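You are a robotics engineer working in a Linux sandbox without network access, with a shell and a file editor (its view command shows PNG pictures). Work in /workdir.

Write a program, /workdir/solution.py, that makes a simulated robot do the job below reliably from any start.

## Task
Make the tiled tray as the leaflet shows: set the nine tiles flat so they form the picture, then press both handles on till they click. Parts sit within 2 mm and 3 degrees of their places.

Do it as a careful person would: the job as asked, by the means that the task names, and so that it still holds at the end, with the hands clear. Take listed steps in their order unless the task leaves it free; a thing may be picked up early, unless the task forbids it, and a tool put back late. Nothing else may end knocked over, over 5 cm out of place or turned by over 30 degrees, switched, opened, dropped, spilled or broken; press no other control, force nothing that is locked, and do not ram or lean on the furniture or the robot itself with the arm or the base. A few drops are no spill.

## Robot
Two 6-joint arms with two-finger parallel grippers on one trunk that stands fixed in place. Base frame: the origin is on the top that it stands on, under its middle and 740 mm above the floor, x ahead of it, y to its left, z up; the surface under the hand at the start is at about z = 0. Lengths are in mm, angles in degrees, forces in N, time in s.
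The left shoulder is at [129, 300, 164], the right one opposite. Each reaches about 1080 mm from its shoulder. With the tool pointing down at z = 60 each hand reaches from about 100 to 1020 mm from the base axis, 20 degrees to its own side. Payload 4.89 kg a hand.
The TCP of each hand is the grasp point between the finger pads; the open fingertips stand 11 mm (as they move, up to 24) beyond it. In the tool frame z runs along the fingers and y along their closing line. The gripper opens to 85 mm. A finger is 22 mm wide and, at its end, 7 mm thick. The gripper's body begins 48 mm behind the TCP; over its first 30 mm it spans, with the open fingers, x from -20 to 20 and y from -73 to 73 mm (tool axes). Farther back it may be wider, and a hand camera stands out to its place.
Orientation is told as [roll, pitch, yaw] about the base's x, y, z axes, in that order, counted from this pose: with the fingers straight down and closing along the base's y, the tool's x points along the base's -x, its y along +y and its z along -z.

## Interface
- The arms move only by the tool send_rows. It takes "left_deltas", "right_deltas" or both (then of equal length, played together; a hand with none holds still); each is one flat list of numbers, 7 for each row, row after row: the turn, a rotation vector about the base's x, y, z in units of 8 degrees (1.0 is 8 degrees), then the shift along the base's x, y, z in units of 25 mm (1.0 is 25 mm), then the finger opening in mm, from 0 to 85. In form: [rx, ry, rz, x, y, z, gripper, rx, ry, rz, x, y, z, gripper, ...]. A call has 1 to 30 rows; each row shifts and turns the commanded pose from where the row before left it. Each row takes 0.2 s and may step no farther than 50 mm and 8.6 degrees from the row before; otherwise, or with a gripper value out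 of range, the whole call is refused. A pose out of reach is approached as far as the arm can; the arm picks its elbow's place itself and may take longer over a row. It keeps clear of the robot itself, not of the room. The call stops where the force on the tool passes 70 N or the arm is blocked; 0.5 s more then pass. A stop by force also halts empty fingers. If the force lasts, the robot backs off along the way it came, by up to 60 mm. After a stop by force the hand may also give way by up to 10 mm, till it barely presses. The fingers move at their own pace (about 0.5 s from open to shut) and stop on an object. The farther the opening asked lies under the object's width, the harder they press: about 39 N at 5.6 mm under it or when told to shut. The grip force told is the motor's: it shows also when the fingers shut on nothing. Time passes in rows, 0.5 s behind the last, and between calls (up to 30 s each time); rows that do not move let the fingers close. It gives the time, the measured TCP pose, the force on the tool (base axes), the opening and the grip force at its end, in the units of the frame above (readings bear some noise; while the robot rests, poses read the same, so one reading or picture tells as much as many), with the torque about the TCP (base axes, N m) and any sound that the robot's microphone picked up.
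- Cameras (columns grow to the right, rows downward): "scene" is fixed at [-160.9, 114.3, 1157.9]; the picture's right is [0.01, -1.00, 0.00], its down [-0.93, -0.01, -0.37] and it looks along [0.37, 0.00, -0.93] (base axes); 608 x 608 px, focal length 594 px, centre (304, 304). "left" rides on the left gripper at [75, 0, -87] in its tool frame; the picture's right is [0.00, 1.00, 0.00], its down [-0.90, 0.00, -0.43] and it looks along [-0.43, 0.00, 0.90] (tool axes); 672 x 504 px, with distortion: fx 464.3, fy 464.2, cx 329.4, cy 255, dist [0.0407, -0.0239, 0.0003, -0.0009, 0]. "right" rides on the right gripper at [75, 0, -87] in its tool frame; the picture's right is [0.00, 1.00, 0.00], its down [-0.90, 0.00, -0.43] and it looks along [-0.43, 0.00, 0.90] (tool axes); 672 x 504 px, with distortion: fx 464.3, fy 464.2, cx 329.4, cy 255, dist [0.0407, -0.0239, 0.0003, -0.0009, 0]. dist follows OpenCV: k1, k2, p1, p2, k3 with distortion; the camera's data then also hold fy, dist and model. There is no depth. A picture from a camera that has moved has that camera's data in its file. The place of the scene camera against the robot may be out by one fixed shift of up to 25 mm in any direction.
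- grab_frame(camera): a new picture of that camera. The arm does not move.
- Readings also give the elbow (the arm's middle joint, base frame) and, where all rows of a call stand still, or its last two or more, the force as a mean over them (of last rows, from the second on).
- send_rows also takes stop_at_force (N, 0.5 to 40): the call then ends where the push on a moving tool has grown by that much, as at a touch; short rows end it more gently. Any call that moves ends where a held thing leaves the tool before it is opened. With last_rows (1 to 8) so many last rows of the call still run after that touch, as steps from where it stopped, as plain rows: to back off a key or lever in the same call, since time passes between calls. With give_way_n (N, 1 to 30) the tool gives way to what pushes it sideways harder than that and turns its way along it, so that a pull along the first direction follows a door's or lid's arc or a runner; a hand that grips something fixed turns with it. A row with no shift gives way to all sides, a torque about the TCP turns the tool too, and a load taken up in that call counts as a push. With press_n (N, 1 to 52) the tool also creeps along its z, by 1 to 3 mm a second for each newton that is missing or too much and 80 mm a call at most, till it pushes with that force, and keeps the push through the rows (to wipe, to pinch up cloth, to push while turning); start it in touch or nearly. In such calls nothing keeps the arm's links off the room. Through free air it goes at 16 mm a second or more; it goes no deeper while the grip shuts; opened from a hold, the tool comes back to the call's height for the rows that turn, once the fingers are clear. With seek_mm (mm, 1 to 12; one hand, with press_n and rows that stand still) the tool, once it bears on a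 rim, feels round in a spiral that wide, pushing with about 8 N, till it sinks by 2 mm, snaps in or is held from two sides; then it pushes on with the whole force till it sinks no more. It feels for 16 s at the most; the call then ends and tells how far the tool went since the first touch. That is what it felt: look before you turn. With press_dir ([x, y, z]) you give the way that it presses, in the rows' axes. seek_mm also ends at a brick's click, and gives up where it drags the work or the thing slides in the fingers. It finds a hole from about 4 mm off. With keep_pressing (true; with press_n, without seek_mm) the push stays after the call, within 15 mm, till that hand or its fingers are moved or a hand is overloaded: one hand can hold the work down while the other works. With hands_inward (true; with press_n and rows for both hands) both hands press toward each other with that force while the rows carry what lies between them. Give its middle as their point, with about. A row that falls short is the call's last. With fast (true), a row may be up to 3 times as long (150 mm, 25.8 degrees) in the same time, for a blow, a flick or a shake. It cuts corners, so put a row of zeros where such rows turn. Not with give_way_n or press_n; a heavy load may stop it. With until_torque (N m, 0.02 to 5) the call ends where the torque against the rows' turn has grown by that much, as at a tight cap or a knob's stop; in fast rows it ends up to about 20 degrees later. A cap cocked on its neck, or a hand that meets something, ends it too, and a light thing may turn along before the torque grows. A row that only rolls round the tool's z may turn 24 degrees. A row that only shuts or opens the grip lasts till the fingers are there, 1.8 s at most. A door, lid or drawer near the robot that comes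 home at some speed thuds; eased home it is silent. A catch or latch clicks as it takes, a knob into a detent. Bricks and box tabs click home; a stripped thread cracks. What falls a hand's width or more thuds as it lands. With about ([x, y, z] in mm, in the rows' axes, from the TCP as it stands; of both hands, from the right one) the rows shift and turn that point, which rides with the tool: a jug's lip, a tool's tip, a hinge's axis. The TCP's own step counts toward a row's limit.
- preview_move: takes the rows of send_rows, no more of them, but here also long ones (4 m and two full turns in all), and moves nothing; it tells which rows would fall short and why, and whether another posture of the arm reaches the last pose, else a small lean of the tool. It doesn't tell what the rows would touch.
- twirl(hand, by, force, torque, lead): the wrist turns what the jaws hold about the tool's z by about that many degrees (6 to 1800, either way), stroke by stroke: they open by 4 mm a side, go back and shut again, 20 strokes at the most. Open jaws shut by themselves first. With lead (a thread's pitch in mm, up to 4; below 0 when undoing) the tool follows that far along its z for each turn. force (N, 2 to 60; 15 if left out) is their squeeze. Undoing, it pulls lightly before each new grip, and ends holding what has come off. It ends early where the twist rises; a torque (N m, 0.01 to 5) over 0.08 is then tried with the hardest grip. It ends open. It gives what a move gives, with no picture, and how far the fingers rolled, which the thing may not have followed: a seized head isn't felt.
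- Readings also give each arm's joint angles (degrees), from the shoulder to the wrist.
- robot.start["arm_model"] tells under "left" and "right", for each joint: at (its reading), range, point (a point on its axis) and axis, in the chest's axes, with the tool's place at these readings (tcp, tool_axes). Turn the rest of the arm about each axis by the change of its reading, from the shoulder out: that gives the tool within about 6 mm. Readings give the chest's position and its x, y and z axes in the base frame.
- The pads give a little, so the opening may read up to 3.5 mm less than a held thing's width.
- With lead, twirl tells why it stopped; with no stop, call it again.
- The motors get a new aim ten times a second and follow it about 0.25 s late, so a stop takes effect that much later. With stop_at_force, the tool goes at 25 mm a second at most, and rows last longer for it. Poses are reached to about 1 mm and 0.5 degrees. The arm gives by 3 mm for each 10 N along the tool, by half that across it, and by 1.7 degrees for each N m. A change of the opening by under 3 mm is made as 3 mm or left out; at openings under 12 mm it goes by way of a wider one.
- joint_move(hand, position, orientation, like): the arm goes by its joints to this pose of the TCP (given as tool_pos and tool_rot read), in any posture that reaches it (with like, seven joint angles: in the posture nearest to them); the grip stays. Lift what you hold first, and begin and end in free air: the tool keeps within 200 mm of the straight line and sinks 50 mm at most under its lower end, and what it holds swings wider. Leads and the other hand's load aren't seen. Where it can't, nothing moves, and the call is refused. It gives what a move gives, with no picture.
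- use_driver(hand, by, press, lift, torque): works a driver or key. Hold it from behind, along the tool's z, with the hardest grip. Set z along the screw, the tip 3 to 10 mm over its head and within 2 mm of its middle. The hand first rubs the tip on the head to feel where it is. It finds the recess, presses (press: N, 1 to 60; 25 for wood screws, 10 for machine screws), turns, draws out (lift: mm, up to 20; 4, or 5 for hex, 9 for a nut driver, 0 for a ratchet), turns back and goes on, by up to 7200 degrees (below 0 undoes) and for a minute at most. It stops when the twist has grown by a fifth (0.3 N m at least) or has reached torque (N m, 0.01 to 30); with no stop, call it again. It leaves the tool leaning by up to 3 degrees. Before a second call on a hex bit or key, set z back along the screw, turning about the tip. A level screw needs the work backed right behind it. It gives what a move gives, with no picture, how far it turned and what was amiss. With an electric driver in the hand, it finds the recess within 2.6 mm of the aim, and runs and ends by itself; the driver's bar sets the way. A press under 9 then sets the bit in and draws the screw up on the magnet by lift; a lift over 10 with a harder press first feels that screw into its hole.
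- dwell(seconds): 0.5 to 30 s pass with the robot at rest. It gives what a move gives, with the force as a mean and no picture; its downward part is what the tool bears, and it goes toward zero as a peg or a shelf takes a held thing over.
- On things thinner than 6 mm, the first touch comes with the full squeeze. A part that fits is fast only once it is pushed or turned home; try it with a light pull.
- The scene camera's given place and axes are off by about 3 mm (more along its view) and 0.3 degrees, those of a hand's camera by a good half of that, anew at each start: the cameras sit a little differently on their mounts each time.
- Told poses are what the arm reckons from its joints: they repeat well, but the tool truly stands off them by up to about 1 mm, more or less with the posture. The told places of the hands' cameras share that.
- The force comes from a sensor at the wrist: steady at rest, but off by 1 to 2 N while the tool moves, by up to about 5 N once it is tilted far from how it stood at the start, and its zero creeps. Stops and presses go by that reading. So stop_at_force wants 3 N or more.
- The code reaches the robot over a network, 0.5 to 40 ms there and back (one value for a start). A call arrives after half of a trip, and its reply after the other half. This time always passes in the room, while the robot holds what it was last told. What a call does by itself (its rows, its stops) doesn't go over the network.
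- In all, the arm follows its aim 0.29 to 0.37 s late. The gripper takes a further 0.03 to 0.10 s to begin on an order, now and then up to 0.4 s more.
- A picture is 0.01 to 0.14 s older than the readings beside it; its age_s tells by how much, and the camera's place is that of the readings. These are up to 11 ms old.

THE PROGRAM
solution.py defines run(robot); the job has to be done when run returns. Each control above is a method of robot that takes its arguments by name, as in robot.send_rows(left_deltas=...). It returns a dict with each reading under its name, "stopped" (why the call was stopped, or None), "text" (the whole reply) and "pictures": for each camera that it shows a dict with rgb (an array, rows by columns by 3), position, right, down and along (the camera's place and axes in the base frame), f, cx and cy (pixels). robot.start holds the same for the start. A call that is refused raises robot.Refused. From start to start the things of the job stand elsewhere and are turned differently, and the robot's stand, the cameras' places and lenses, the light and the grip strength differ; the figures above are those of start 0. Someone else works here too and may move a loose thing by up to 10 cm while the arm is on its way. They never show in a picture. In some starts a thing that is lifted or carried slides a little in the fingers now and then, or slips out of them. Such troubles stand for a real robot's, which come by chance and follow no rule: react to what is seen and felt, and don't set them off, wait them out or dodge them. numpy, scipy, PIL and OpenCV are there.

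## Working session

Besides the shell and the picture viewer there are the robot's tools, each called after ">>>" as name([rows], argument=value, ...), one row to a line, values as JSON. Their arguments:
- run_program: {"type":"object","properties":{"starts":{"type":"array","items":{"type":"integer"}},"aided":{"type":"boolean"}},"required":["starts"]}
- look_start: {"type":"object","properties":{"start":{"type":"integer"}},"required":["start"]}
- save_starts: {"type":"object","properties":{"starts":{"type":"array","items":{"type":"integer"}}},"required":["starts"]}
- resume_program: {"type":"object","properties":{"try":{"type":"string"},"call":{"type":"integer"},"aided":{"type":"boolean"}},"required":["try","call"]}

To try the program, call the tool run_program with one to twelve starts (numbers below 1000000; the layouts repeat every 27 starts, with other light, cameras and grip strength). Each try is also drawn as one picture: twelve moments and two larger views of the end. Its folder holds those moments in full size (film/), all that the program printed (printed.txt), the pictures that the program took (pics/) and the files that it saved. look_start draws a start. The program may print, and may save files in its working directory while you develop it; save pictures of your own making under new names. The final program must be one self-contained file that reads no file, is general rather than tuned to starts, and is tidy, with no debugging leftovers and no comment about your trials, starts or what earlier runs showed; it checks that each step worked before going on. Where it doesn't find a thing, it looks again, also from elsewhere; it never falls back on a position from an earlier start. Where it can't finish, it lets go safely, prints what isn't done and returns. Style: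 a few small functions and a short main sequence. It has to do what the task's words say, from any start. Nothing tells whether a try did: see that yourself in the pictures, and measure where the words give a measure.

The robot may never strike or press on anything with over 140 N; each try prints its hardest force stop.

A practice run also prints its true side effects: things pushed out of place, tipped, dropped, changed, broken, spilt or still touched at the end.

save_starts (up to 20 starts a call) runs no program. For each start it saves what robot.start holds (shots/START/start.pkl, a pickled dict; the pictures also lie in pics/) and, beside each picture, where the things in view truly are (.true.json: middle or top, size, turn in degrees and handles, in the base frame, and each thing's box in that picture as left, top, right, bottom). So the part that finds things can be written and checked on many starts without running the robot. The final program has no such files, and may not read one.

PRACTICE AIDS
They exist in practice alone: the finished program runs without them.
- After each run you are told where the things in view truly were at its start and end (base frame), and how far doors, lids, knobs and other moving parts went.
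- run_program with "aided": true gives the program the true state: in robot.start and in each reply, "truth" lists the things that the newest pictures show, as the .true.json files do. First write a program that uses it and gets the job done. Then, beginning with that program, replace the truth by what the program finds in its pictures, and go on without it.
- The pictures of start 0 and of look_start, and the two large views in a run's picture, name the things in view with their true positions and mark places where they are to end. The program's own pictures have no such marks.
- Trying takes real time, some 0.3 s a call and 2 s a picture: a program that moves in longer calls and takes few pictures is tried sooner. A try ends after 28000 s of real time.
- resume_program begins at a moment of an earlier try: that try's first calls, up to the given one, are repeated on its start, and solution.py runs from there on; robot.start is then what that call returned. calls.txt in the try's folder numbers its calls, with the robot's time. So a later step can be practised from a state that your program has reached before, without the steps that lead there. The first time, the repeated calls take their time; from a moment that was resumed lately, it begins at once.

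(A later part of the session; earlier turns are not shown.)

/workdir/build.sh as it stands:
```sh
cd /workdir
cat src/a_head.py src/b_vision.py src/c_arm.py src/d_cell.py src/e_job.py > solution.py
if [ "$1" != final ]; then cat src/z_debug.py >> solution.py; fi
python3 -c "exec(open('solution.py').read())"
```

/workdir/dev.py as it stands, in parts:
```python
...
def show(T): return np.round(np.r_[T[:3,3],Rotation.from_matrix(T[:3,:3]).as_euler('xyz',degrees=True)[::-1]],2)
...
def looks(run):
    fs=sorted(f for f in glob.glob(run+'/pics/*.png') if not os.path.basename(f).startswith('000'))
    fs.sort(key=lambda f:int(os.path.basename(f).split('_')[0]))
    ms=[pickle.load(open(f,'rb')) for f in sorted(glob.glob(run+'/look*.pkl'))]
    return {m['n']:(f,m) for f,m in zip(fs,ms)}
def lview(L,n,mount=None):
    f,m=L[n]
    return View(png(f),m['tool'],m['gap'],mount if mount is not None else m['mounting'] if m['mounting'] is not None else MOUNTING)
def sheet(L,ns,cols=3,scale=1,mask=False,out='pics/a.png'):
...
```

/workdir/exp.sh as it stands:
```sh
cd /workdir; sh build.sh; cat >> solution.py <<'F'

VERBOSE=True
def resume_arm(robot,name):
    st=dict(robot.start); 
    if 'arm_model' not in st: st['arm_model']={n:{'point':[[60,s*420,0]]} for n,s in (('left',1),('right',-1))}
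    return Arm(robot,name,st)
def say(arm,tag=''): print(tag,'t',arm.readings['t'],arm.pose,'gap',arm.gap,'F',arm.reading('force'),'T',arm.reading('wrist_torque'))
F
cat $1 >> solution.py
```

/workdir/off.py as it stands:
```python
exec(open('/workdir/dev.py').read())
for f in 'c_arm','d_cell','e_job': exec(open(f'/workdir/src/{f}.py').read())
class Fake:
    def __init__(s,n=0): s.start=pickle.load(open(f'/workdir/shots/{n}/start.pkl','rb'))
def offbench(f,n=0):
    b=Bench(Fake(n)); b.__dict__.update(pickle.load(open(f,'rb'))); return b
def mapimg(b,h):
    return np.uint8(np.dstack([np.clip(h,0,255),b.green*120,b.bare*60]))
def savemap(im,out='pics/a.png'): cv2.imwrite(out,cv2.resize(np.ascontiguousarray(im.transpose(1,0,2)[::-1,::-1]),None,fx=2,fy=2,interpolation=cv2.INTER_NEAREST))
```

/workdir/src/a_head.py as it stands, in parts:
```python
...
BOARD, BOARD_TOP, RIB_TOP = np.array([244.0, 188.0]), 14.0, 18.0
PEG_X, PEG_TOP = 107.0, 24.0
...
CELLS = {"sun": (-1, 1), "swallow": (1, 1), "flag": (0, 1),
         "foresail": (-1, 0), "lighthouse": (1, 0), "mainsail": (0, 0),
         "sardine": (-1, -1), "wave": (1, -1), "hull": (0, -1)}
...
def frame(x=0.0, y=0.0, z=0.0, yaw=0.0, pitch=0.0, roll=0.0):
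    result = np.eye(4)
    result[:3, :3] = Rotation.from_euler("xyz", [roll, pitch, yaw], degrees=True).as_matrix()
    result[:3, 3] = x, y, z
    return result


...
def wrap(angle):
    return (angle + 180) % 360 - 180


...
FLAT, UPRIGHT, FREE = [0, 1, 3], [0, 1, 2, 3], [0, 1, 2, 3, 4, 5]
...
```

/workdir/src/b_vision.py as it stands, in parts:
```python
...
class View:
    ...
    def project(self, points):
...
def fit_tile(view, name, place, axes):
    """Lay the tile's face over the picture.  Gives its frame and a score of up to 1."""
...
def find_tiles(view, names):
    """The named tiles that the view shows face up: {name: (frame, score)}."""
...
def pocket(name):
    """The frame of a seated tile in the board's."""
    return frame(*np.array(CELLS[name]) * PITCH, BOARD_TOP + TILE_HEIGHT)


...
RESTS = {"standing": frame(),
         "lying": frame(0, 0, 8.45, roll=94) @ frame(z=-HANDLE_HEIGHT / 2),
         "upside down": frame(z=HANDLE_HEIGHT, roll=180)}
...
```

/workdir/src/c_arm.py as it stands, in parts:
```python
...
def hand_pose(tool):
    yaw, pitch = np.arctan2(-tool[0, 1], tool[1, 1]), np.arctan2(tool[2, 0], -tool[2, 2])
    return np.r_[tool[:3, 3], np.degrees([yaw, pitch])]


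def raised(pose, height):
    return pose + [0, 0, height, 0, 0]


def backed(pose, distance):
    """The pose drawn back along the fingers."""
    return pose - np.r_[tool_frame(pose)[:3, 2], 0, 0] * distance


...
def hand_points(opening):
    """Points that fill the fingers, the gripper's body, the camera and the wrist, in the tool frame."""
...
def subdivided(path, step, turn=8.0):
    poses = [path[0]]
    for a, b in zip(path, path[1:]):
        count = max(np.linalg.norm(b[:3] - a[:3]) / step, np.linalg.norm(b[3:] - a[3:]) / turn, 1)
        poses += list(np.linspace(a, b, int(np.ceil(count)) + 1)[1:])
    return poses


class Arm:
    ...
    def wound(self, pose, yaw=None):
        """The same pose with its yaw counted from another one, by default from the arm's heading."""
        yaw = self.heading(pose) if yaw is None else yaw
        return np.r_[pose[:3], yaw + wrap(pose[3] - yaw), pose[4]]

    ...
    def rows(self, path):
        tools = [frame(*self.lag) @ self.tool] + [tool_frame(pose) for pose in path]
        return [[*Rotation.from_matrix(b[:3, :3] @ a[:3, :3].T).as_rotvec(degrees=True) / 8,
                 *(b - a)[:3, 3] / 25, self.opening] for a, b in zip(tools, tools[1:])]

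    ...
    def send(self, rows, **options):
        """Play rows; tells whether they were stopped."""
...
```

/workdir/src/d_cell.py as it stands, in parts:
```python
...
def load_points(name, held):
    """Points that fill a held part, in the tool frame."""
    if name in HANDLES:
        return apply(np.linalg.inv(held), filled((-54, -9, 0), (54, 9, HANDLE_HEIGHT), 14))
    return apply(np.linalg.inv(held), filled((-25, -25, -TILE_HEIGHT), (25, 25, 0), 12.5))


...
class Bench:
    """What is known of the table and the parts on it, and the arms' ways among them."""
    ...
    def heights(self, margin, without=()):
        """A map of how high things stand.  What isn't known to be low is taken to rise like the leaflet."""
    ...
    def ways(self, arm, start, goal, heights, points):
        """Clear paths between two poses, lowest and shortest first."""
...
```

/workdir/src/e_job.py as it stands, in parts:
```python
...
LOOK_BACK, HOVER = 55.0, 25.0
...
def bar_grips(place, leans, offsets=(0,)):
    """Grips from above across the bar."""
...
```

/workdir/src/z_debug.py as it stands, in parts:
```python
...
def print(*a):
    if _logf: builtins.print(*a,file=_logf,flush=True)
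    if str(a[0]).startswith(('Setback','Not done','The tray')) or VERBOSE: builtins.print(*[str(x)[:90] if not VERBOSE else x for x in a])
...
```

```bash
cd /workdir && f() { grep -vE "^    fit .* look|^   [a-z]+( handle)? \[|SEAT|aim board" $1 | cut -c1-${2:-170}; }; echo 19; f runs/026_start19/log.txt | grep -A40 -m1 "plan first" | grep -v "board by"; echo 21;  f runs/026_start21/log.txt | grep -A16 -m1 "plan sardine"| grep -v "board by"; echo 20; f runs/026_start20/log.txt | grep -B10 -A4 "board isn't"
```

```text
19
plan first handle: right pick [ 435.87 -584.51   28.6     6.12  -24.  ] put [ 265.63 -555.83   20.1  -133.33   70.  ] previews 84 looks 54 t 577.3 cpu 69
  picked first handle gap 18.0 dz [ 0.    0.55 -0.75]
   !! t 593.7 right [ 361.2  -618.9    54.3    -9.72  -13.1 ] gap 10.0 ['stopped in row 5 (right hand): the held thing left the tool; the commanded pose is now the measur
Setback: the right arm fell short: stopped in row 5 (right hand): the held thing left the tool; the commanded pose is now the measured one
survey: looks 56 board [ 177.47 -185.25    0.    -82.5     0.      0.  ] missing []
plan first handle: right pick [ 428.52 -594.56   28.6     8.86  -24.  ] put [ 265.63 -555.83   20.1  -133.33   70.  ] previews 90 looks 57 t 606.5 cpu 73
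  picked first handle gap 18.0 dz [ 0.   -0.75 -0.59]
plan first handle: right pick [ 310.   -570.     45.46  -43.33    0.  ] put [ 163.49  -79.63   59.46 -172.16    0.  ] previews 95 looks 59 t 642.0 cpu 75
  picked first handle gap 14.0 dz [ 0.25  0.   -0.16]
   !! t 657.2 right [ 355.6 -483.7   77.    -0.5   -0.1] gap 5.6 ['stopped in row 7 (right hand): the held thing left the tool; the commanded pose is now the measured one
Setback: the right arm fell short: stopped in row 7 (right hand): the held thing left the tool; the commanded pose is now the measured one
survey: looks 61 board [ 178.08 -185.63    0.    -82.16    0.      0.  ] missing []
plan first handle: none previews 99 looks 62 t 667.0 cpu 77
plan first handle: right pick [ 332.09 -578.82   24.96  -26.42   -0.  ] put [ 310.   -570.     24.96  -58.33   -0.  ] previews 101 looks 62 t 667.0 cpu 77
  picked first handle gap 14.0 dz [-0.09 -0.   -0.24]
plan first handle: none previews 104 looks 64 t 693.3 cpu 79
plan first handle: right pick [ 313.26 -575.28   26.99  -58.33   15.  ] put [ 313.26 -575.28   26.99  -58.33   15.  ] previews 106 looks 64 t 693.3 cpu 79
  picked first handle gap 14.0 dz [ 0.14  0.   -0.11]
plan first handle: none previews 109 looks 66 t 718.9 cpu 81
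plan first handle: right pick [ 316.29 -580.19   27.25  -58.33   30.  ] put [ 316.29 -580.19   27.25  -58.33   30.  ] previews 111 looks 66 t 718.9 cpu 81
  picked first handle gap 14.0 dz [-0.15  0.   -0.35]
plan first handle: none previews 114 looks 68 t 744.6 cpu 83
plan first handle: right pick [ 310.   -570.     24.96  -58.33    0.  ] put [ 310.   -570.     24.96  -58.33    0.  ] previews 116 looks 68 t 744.6 cpu 83
  picked first handle gap 14.0 dz [ 0.46 -0.   -0.14]
plan first handle: none previews 119 looks 70 t 771.4 cpu 85
plan first handle: right pick [ 321.55 -588.72   24.96  -58.33    0.  ] put [ 321.55 -588.72   24.96  -58.33    0.  ] previews 121 looks 70 t 771.4 cpu 86
  picked first handle gap 14.0 dz [ 0.66  0.   -0.24]
plan first handle: none previews 124 looks 72 t 798.2 cpu 87
plan first handle: right pick [ 301.7  -556.55   26.99  -58.33   15.  ] put [ 301.7  -556.55   26.99  -58.33   15.  ] previews 126 looks 72 t 798.2 cpu 87
  picked first handle gap 14.0 dz [-0.4   0.   -0.31]
plan first handle: none previews 129 looks 74 t 824.1 cpu 89
plan first handle: right pick [ 324.81 -594.     26.99  -58.33   15.  ] put [ 324.81 -594.     26.99  -58.33   15.  ] previews 131 looks 74 t 824.1 cpu 89
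21
plan sardine: none previews 56 looks 40 t 386.1 cpu 58
plan sardine: right pick [ 240.16 -672.78   21.5  -131.9     0.  ] put [ 340.  -690.    21.5  -64.1    0. ] previews 59 looks 40 t 399.9 cpu 59
  picked sardine gap 50.1 dz [ 0.06 -0.    0.7 ]
plan sardine: none previews 61 looks 41 t 423.6 cpu 60
plan sardine: right pick [ 340.  -690.    21.5  -64.1    0. ] put [ 340.  -690.    21.5  -64.1    0. ] previews 63 looks 41 t 423.6 cpu 60
  picked sardine gap 50.1 dz [-0.25  0.    0.3 ]
plan sardine: none previews 65 looks 42 t 443.3 cpu 61
plan sardine: right pick [ 340.  -690.    21.5 -154.1    0. ] put [ 340.  -690.    21.5  -64.1    0. ] previews 67 looks 42 t 443.3 cpu 61
  picked sardine gap 50.1 dz [0.   0.54 0.  ]
plan sardine: none previews 69 looks 43 t 467.2 cpu 62
plan sardine: right pick [ 344.84 -687.65   23.64   25.9    15.  ] put [ 345.09 -691.76   23.64  -19.1    15.  ] previews 71 looks 43 t 467.2 cpu 62
  picked sardine gap 50.1 dz [-0.01  0.    0.16]
plan sardine: none previews 73 looks 44 t 490.4 cpu 62
plan sardine: right pick [ 340.  -690.    21.5 -109.1    0. ] put [ 340.  -690.    21.5  -64.1    0. ] previews 75 looks 44 t 490.4 cpu 63
  picked sardine gap 50.1 dz [-0.   -0.28  0.2 ]
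plan sardine: none previews 77 looks 45 t 512.9 cpu 63
plan sardine: right pick [ 344.84 -687.65   23.64 -154.1   -15.  ] put [ 337.65 -685.16   23.64  -64.1   -15.  ] previews 79 looks 45 t 512.9 cpu 64
20
  TOP [-3.26 -0.43 10.1  -0.2   0.3 ]
  DOWN [-0.06 -0.23  1.6   0.4  -0.1 ]
  PRESS 15 [ 0.58  0.07  1.4  -0.2   0.  ] 
   !! t 631.1 right [ 275.7 -248.2   80.1    0.3    0. ] gap 0.0 ['heard: snap']
  PRESS 25 [ 0.38  0.07  0.3  -0.2   0.  ] snap
  board by right [ 274.77 -140.93    0.    -89.4     0.      0.  ] look 54
plan second handle: none previews 153 looks 54 t 635.0 cpu 75
plan second handle: left pick [ 129.42 -290.38   24.96  -81.99   -0.  ] put [116.    93.65  24.96  75.38  -0.  ] previews 156 looks 54 t 645.9 cpu 76
calibrated left [ 0.51  2.04  1.51 -0.11  0.08 -0.02] board [ 274.29 -141.7     0.    -89.52    0.      0.  ]
  picked second handle gap 14.0 dz [-0.3   0.84 -0.06]
Setback: the board isn't where it was
survey: looks 64 board [ 305.   -115.      0.    -74.52    0.      0.  ] missing []
  board by left [ 304.16 -112.14    0.    -74.36    0.      0.  ] look 65
plan second handle: none previews 173 looks 65 t 717.2 cpu 82
plan second handle: left pick [ 113.08   91.62   24.96 -104.01    0.  ] put [ 145.77   92.58   24.96 -100.27    0.  ] previews 175 looks 65 t 717.2 cpu 83
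```

```bash
cd /workdir && grep -B14 -A6 "board isn't" runs/026_start20/log.txt | grep -v "fit [a-z]* look" | cut -c1-200; python3 - <<'E'
exec(open('dev.py').read())
L=looks('runs/026_start20')
for n in range(58,66): print(n,L[n][1]['arm'],show(L[n][1]['tool']))
sheet(L,[59,60,61,62,63,64],3,0.6)
E
grep -n "" runs/026_start20/calls.txt | awk '$2>668 && $2<712' | tr '\n' ';' | sed 's/[0-9]*://g'; ls runs/026_start20/film
```

```text
plan second handle: none previews 153 looks 54 t 635.0 cpu 75
plan second handle: left pick [ 129.42 -290.38   24.96  -81.99   -0.  ] put [116.    93.65  24.96  75.38  -0.  ] previews 156 looks 54 t 645.9 cpu 76
calibrated left [ 0.51  2.04  1.51 -0.11  0.08 -0.02] board [ 274.29 -141.7     0.    -89.52    0.      0.  ]
    fit second handle look 61 [-0.3   0.06  0.83  0.02 -0.33 -0.  ] 0.95
  picked second handle gap 14.0 dz [-0.3   0.84 -0.06]
Setback: the board isn't where it was
survey: looks 64 board [ 305.   -115.      0.    -74.52    0.      0.  ] missing []
   second handle [ 147.44   83.05    9.91 -104.01    0.     94.  ]
  board by left [ 304.16 -112.14    0.    -74.36    0.      0.  ] look 65
58 left [ 271.3 -135.6  117.5  123.8   -5.2  179.7]
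59 left [ 289.5 -144.8  117.9  -16.     0.3 -179.9]
60 left [ 249.  -155.3  193.    28.8  -25.3  180. ]
61 left [ 129.5 -290.5   79.8   97.9    0.1  179.9]
62 left [ 290.4 -166.9  200.1  123.6  -25.3 -179.9]
63 left [ 291.6 -166.5  318.5  123.8  -25.6  179.7]
64 left [147.3  65.6 188.7 125.5 -25.4 180. ]
65 left [ 323.7 -138.8  198.7  127.5  -25.7 -179.9]
469 668.4 s send_rows;470 668.4 s grab_frame;471 668.5 s preview_move;472 673.8 s send_rows;473 673.8 s grab_frame;474 673.9 s preview_move;475 676.7 s send_rows;476 676.7 s grab_frame;477 677.8 s preview_move;478 681.5 s send_rows;479 681.5 s grab_frame;480 683.0 s send_rows;481 685.0 s send_rows;482 686.1 s send_rows;483 687.5 s send_rows;484 688.9 s send_rows;485 689.0 s preview_move;486 695.9 s send_rows;487 697.1 s send_rows;488 700.2 s send_rows;489 701.6 s send_rows;490 703.3 s send_rows;491 703.3 s preview_move;492 708.2 s send_rows;493 708.2 s grab_frame;494 708.3 s preview_move;495 710.2 s send_rows;496 710.2 s grab_frame;497 711.3 s preview_move;00_0s.png
01_41s.png
02_85s.png
03_114s.png
04_148s.png
05_187s.png
06_270s.png
07_335s.png
08_416s.png
09_515s.png
10_719s.png
11_829s.png
```

View /workdir/pics/a.png

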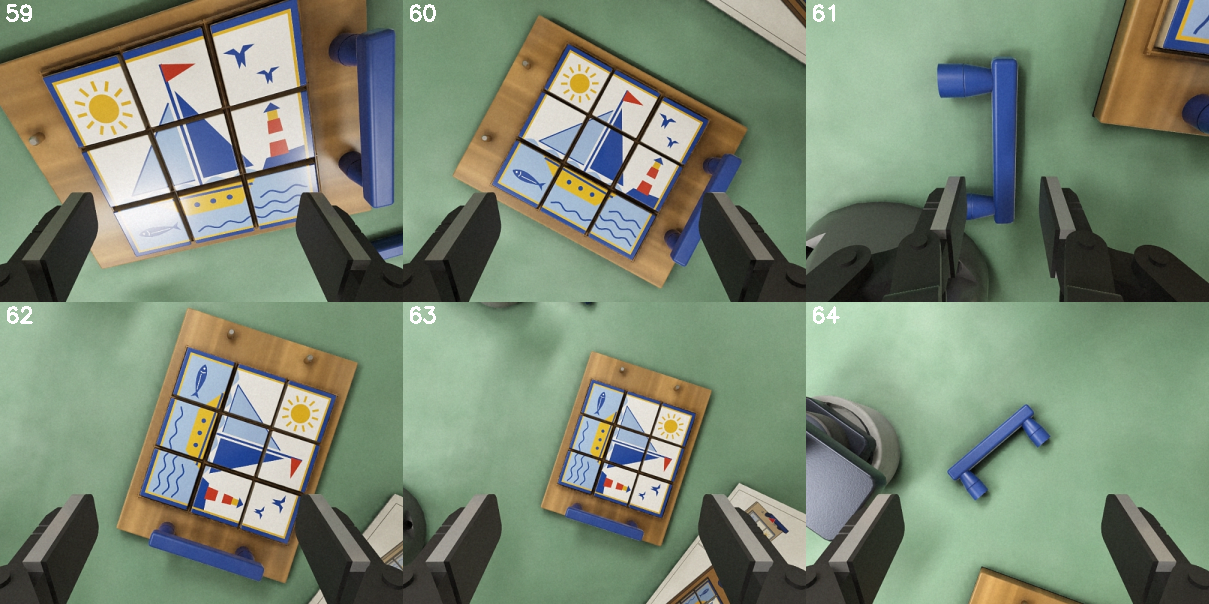

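```bash
cd /workdir && ls runs/026_start20/map*; cat > t20.py <<'E'
exec(open('/workdir/off.py').read())
b=Bench(Fake(20)); a=b.arms[1]
im=cv2.imread(sorted(glob.glob('runs/026_start20/map*'))[-1])[::-1,::-1].transpose(1,0,2)
b.table=np.uint8(im[...,1]>60)
b.board=frame(274.29,-141.7,0,-89.5)
b.fitted={n:pocket(n) for n in CELLS}; b.fitted['first handle']=frame(PEG_X,0,BOARD_TOP,90)
pick=a.wound(np.array([129.42,-290.38,24.96,-81.99,0])); put=a.wound(np.array([116,93.65,24.96,75.38,0.]))
place=frame(94,-295,0,98)@RESTS['lying']
g=bar_grips(place,[0])
held=[x for x in g if abs(wrap(hand_pose(place@x.tool)[3]-pick[3]))<10][0].tool
pts=np.r_[hand_points(14),load_points('second handle',held)]
for way in b.ways(a,backed(pick,30),raised(put,HOVER),b.heights(5),pts):
    print(np.array(way)); break
E
python3 t20.py; grep -A14 "survey: looks 8" runs/026_start20/log.txt | grep handle;  grep "plan first" runs/026_start20/log.txt
```

```text
runs/026_start20/map008.png
runs/026_start20/map030.png
runs/026_start20/map064.png
[[ 129.42 -290.38  109.96  -81.99    0.  ]
 [ 321.18 -130.35  109.96  -56.47    0.  ]
 [ 418.     64.41  109.96  -30.95    0.  ]
 [ 422.52  250.95  109.96   -5.43    0.  ]
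 [ 333.85  160.84  109.96   21.51    0.  ]
 [ 227.09  107.83  109.96   48.44    0.  ]
 [ 116.     93.65  109.96   75.38    0.  ]
 [ 116.     93.65   49.96   75.38    0.  ]]
   first handle [378.13 164.74   9.91  -9.32   0.    94.  ]
   second handle [  94.35 -295.32    9.91   98.01    0.     94.  ]
plan first handle: right pick [333.21 150.37  28.6   80.68 -24.  ] put [323.61  85.85  20.1  120.73  70.  ] previews 144 looks 49 t 564.8 cpu 72
plan first handle: right pick [370.    90.    45.46  30.73   0.  ] put [ 276.09 -248.11   59.46    0.65    0.  ] previews 149 looks 51 t 592.7 cpu 74
```

```bash
cd /workdir && cat > x5.py <<'E'
def run(robot):
    print(robot.start['left_tool_pos'],robot.start['left_tool_rot'],robot.start['left_force'])
    robot.grab_frame(camera='scene')
E
sh exp.sh x5.py
```

```text
(no output)
```

>>> resume_program(try="026_start20", call=486)

```text
start 20: the program ran to its end; ended at 696 s after 1 calls; force stops 0; side effects: az handle1 is still touched; picture: runs/027_start20/film.png
truly, at the start (base frame, mm): oak board middle [274.0, -141.0, 12.0], turned -90.0 degrees; sun tile middle [378.0, -507.0, 5.0], turned -55.0 degrees; flag tile middle [121.0, 257.0, 5.0], turned -15.0 degrees; swallow tile middle [252.0, 276.0, 5.0], turned -26.0 degrees; foresail tile middle [233.0, -438.0, 5.0], turned -45.0 degrees; mainsail tile middle [71.0, 97.0, 5.0], turned 51.0 degrees; lighthouse tile middle [181.0, 99.0, 5.0], turned 105.0 degrees; sardine tile middle [310.0, -324.0, 5.0], turned -147.0 degrees; wave tile middle [101.0, -161.0, 5.0], turned 10.0 degrees; tray handle middle [377.0, 147.0, 8.0], turned -99.0 degrees; tray handle middle [117.0, -292.0, 8.0], turned 8.0 degrees; grout box middle [642.0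, 307.0, 85.0], turned -86.0 degrees; leaflet middle [556.0, -276.0, 133.0], turned -94.0 degrees
truly, at the end (base frame, mm): oak board middle [304.0, -112.0, 12.0], turned -74.0 degrees; sun tile middle [341.0, -45.0, 19.0], turned -75.0 degrees; flag tile middle [356.0, -97.0, 19.0], turned -74.0 degrees; swallow tile middle [371.0, -150.0, 19.0], turned -74.0 degrees; foresail tile middle [290.0, -59.0, 19.0], turned -74.0 degrees; mainsail tile middle [304.0, -112.0, 19.0], turned -74.0 degrees; lighthouse tile middle [319.0, -164.0, 19.0], turned -74.0 degrees; sardine tile middle [237.0, -74.0, 19.0], turned -74.0 degrees; hull tile middle [251.0, -126.0, 19.0], turned -74.0 degrees; wave tile middle [266.0, -178.0, 19.0], turned -74.0 degrees; tray handle middle [333.0, -215.0, 35.0], turned 106.0 degrees; tray handle middle [129.0, 90.0, 89.0], turned 76.0 degrees
[115.6, 93.9, 112.3] [-0.3, -0.7, 75.4] [0.5, -1.2, -1.0]
```

```bash
cd /workdir && cat > x5.py <<'E'
def run(robot):
    arm=resume_arm(robot,'left'); arm.opening=6.
    say(arm)
    way=np.array([[ 129.42,-290.38,109.96,-81.99,0.],[321.18,-130.35,109.96,-56.47,0.]])
    robot.grab_frame(camera='left')
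    for p in subdivided([arm.pose,*way],45)[1:]:
        arm.send(arm.rows([p])); say(arm)
        robot.grab_frame(camera='left')
E
sh exp.sh x5.py
```

```text
(no output)
```

>>> resume_program(try="026_start20", call=484)

```text
start 20: the program ran to its end; ended at 696 s after 17 calls; force stops 0; side effects: az handle1 is still touched; picture: runs/028_start20/film.png
truly, at the start (base frame, mm): oak board middle [274.0, -141.0, 12.0], turned -90.0 degrees; sun tile middle [378.0, -507.0, 5.0], turned -55.0 degrees; flag tile middle [121.0, 257.0, 5.0], turned -15.0 degrees; swallow tile middle [252.0, 276.0, 5.0], turned -26.0 degrees; foresail tile middle [233.0, -438.0, 5.0], turned -45.0 degrees; mainsail tile middle [71.0, 97.0, 5.0], turned 51.0 degrees; lighthouse tile middle [181.0, 99.0, 5.0], turned 105.0 degrees; sardine tile middle [310.0, -324.0, 5.0], turned -147.0 degrees; wave tile middle [101.0, -161.0, 5.0], turned 10.0 degrees; tray handle middle [377.0, 147.0, 8.0], turned -99.0 degrees; tray handle middle [117.0, -292.0, 8.0], turned 8.0 degrees; grout box middle [642.0, 307.0, 85.0], turned -86.0 degrees; leaflet middle [556.0, -276.0, 133.0], turned -94.0 degrees
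truly, at the end (base frame, mm): oak board middle [301.0, -116.0, 12.0], turned -76.0 degrees; sun tile middle [341.0, -50.0, 19.0], turned -77.0 degrees; flag tile middle [354.0, -102.0, 19.0], turned -76.0 degrees; swallow tile middle [366.0, -156.0, 19.0], turned -76.0 degrees; foresail tile middle [289.0, -63.0, 19.0], turned -76.0 degrees; mainsail tile middle [302.0, -115.0, 19.0], turned -76.0 degrees; lighthouse tile middle [315.0, -168.0, 19.0], turned -76.0 degrees; sardine tile middle [236.0, -76.0, 19.0], turned -76.0 degrees; hull tile middle [248.0, -129.0, 19.0], turned -76.0 degrees; wave tile middle [261.0, -181.0, 19.0], turned -76.0 degrees; tray handle middle [327.0, -219.0, 35.0], turned 104.0 degrees; tray handle middle [309.0, -136.0, 87.0], turned -56.0 degrees; leaflet middle [556.0, -276.0, 133.0], turned -94.0 degrees
 t 688.9 [ 131.  -289.9   53.9  -82.1    0.3] gap 14.0 F [ 1.7  1.7 -5.9] T [ 0.21  0.   -0.03]
 t 689.8 [ 129.5 -290.7   84.1  -82.1   -0. ] gap 14.0 F [ 0.7 -0.1 -1.6] T [ 0.06  0.07 -0.02]
 t 690.7 [ 129.5 -290.9  109.4  -82.1   -0.4] gap 14.0 F [ 0.3 -0.9 -1.6] T [0.11 0.07 0.  ]
 t 691.6 [ 161.3 -263.3  110.   -77.7    0. ] gap 14.0 F [-0.7 -0.5 -1.1] T [ 0.03 -0.1   0.01]
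 t 692.5 [ 193.9 -237.2  109.9  -73.5    0.1] gap 14.0 F [ 0.3 -0.6 -1.7] T [0.05 0.03 0.  ]
 t 693.3 [ 223.2 -210.8  109.5  -69.7    0.1] gap 14.3 F [-4.3 -3.8 -1. ] T [ 0.    0.27 -0.22]
 t 694.2 [ 259.6 -183.2  110.6  -64.3   -0.1] gap 14.0 F [-0.4 -0.6 -0.7] T [ 0.06 -0.07  0.  ]
 t 695.1 [ 288.7 -156.8  109.9  -61.     0.1] gap 14.0 F [ 0.6 -1.  -1.2] T [0.12 0.07 0.  ]
 t 696.0 [ 321.4 -129.9  109.9  -56.3   -0.2] gap 14.0 F [-0.2 -1.5 -0.9] T [ 0.19 -0.05  0.  ]
```

```bash
cd /workdir && python3 - <<'E'
import cv2,glob,numpy as np
fs=sorted(glob.glob('runs/028_start20/pics/*left.png'))
print(fs)
ims=[cv2.resize(cv2.imread(f),None,fx=.6,fy=.6,interpolation=cv2.INTER_AREA) for f in fs[-9:-3]]
cv2.imwrite('pics/a.png',np.vstack([np.hstack(ims[:3]),np.hstack(ims[3:6])]))
E
```

```text
['runs/028_start20/pics/531_left.png', 'runs/028_start20/pics/533_left.png', 'runs/028_start20/pics/535_left.png', 'runs/028_start20/pics/537_left.png', 'runs/028_start20/pics/539_left.png', 'runs/028_start20/pics/541_left.png', 'runs/028_start20/pics/543_left.png', 'runs/028_start20/pics/545_left.png', 'runs/028_start20/pics/547_left.png']
```

View /workdir/pics/a.png

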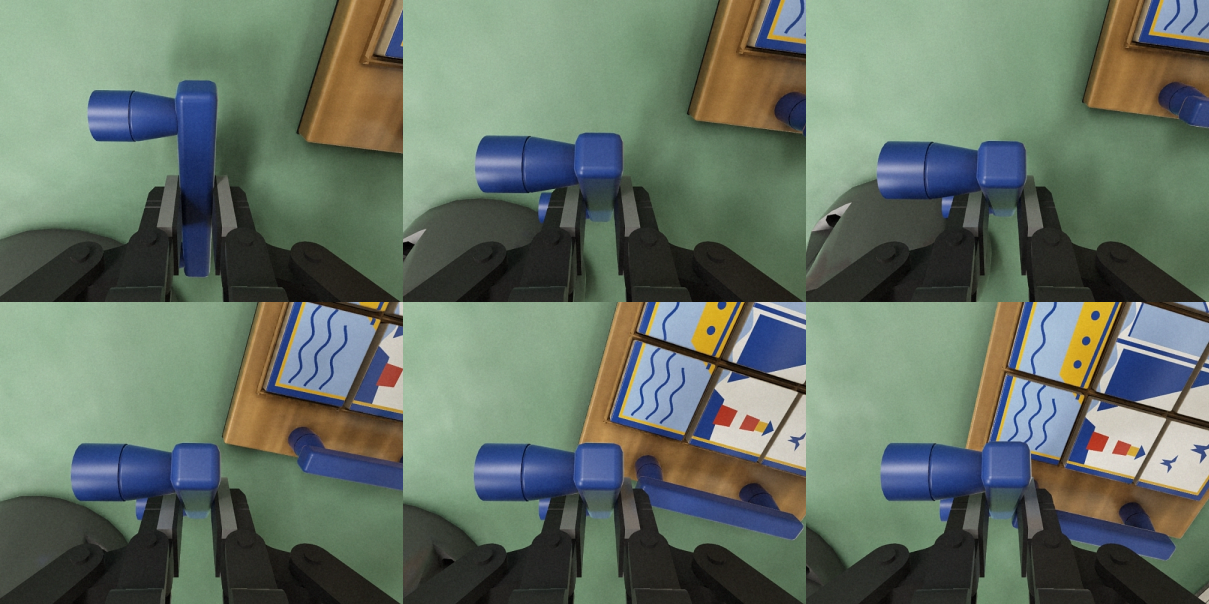

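```bash
cd /workdir && f() { grep -vE "^   [a-z]+( handle)? \[|SEAT|aim board|board by" $1 | cut -c1-${2:-170}; }; echo 22; f runs/026_start22/log.txt | head -8; grep -m3 -E "^   sun" runs/026_start22/log.txt; for s in 24 18; do echo $s; f runs/026_start$s/log.txt | grep -B2 -E "come down|out of its"; done; echo 25;  grep -B6 -A14 "in its pocket" runs/026_start25/log.txt | cut -c1-150 | grep -E "mainsail|DOWN|INHAND|SEAT"; grep -E "^   (mainsail|first handle)" runs/026_start24/log.txt;  grep -E "^   flag" runs/026_start18/log.txt; grep INHAND runs/026_start20/log.txt | cut -c1-60
```

```text
22
survey: looks 22 board [209. -71.   0.  -3.   0.   0.] missing ['sun']
Setback: the sun isn't to be seen
survey: looks 44 board [209. -71.   0.  -3.   0.   0.] missing ['sun']
Setback: the sun isn't to be seen
survey: looks 52 board [209. -71.   0.  -3.   0.   0.] missing []
plan sun: none previews 98 looks 52 t 500.0 cpu 249
plan sun: left pick [ 247.8  -445.6    24.21 -105.54  -30.  ] put [365.59 380.58  24.21  64.94 -30.  ] previews 100 looks 52 t 500.0 cpu 253
calibrated left [-0.73  1.57 -1.47  0.18 -0.04 -0.12] board [208.95 -72.06   0.    -2.98   0.     0.  ]
   sun [ 245.01 -455.62   10.    164.46    0.      0.  ]
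24
plan mainsail: right pick [200.96 389.31  23.64 134.99 -15.  ] put [ 394.62 -299.78   23.64   -2.38  -15.  ] previews 178 looks 39 t 387.7 cpu 59
    fit mainsail look 40 [ 0.48 -0.22  0.   -0.15  0.    0.  ] 0.93
Setback: the fingers didn't come down beside the mainsail
--
plan first handle: left pick [ 451.3   -28.14   26.99 -101.32   15.  ] put [ 370.44 -188.82   26.99  -43.31   15.  ] previews 206 looks 56 t 571.3 cpu 69
    fit first handle look 57 [ 0.83 -0.06 -0.9  -0.01  0.12 -0.  ] 0.95
Setback: the fingers didn't come down beside the first handle
--
plan first handle: left pick [451.31 -27.78  26.99  78.89 -15.  ] put [ 285.14 -160.34   26.99  -65.48  -15.  ] previews 211 looks 59 t 590.1 cpu 72
    fit first handle look 60 [ 0.68 -0.03 -0.47 -0.02  0.28 -0.  ] 0.96
Setback: the fingers didn't come down beside the first handle
--
plan first handle: left pick [ 448.29  -34.67   27.25 -102.13   30.  ] put [ 362.43 -143.86   27.25   78.77   30.  ] previews 216 looks 62 t 612.0 cpu 75
    fit first handle look 63 [-0.67 -0.05 -0.7  -0.    0.05 -0.  ] 0.94
Setback: the left arm fell short: out of its reach
18
plan flag: right pick [201.13 433.06  23.64 149.75 -15.  ] put [337.21 295.4   23.64  58.76 -15.  ] previews 40 looks 28 t 255.3 cpu 54
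    fit flag look 29 [-1.18 -1.4   0.    0.12  0.    0.  ] 0.93
Setback: the fingers didn't come down beside the flag
25
  DOWN True [-0.85  0.31  9.4  -0.17  0.2 ] [-0.2  0.1  1. ]
  TAMP mainsail True [0.08 0.11 3.44 0.11 0.  ]
  TAMP mainsail True [-0.12  0.01 -0.26 -0.39 -0.  ]
    fit mainsail look 40 [-1.94  0.66  0.   -0.34  0.    0.  ] 0.98
  SEAT [-1.94  0.66  0.   -0.34  0.    0.  ]
Setback: the mainsail isn't in its pocket
   mainsail [ 324.27  -29.8    19.7  -175.95   -0.7     1.84]
  TAMP mainsail True [ 0.5   0.31 -0.36 -0.03  0.  ]
   first handle [422.11   6.46   9.91  78.68  -0.    94.  ]
   mainsail [197.15 393.11  10.   -45.01   0.     0.  ]
   first handle [422.11   6.46   9.91  78.68  -0.    94.  ]
   mainsail [184.45 327.36  10.   -44.18   0.     0.  ]
   first handle [421.99   6.72   9.91  78.89   0.    94.  ]
   first handle [420.8    5.99   9.91  77.87   0.    94.  ]
   first handle [420.6    4.09   9.91  77.08   0.    94.  ]
   flag [196.48 435.77  10.   149.75   0.     0.  ]
   flag [187.35 360.93  10.   154.03   0.     0.  ]
  INHAND [(array([ 0.27, -0.31,  1.3 ,  0.26,  0.27, -0.42])
  INHAND [(array([ 0.23, -0.31,  1.  ,  0.17,  0.04, -0.24])
  INHAND [(array([ 0.12, -0.11,  0.55,  0.45,  1.65,  0.51])
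  INHAND [(array([-0.38, -1.56, -0.55,  0.1 ,  0.31,  0.98])
  INHAND [(array([-0.11,  0.38,  0.99,  0.  ,  0.83, -0.17])
  INHAND [(array([-0.62,  0.09,  0.27,  0.09, -0.49, -0.62])
  INHAND [(array([ 0.03, -0.22,  1.18, -0.16, -1.14, -0.19])
  INHAND [(array([ 0.28,  0.18,  0.79, -0.06,  0.05, -0.35])
  INHAND [(array([ 0.57,  0.16,  1.44,  0.33, -0.57,  0.39])
```

```bash
cd /workdir && python3 - <<'E'
exec(open('dev.py').read())
L=looks('runs/026_start22'); ns=[]
P=frame(245,-455.6,10,164.5)
for n in list(range(1,23))+list(range(45,53)):
    v=lview(L,n); px=v.project(P[:3,3])
    if 0<px[0]<672 and 0<px[1]<504:
        print(n,L[n][1]['arm'],px,v.open[int(px[1]),int(px[0])],fit_tile(v,'sun',P,FLAT)[1],list(find_tiles(v,['sun']))); ns.append(n)
L2=looks('runs/026_start24')
L.update({100+k:L2[k] for k in (57,60,63)})
sheet(L,ns[:6]+[157,160,163],3,0.6)
E
```

```text
1 right [325.18  95.88] 1.0 0.9235194325447083 []
2 right [181.98 126.62] 1.0 0.9329466819763184 []
4 right [27.47 60.67] 1.0 0.9366298317909241 []
19 right [111.62 215.88] 1.0 0.9350971579551697 []
45 right [325.26  96.51] 1.0 0.9178953170776367 ['sun']
46 right [182.45 125.54] 1.0 0.9359757304191589 []
48 right [25.2  59.04] 1.0 0.9376878142356873 []
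```

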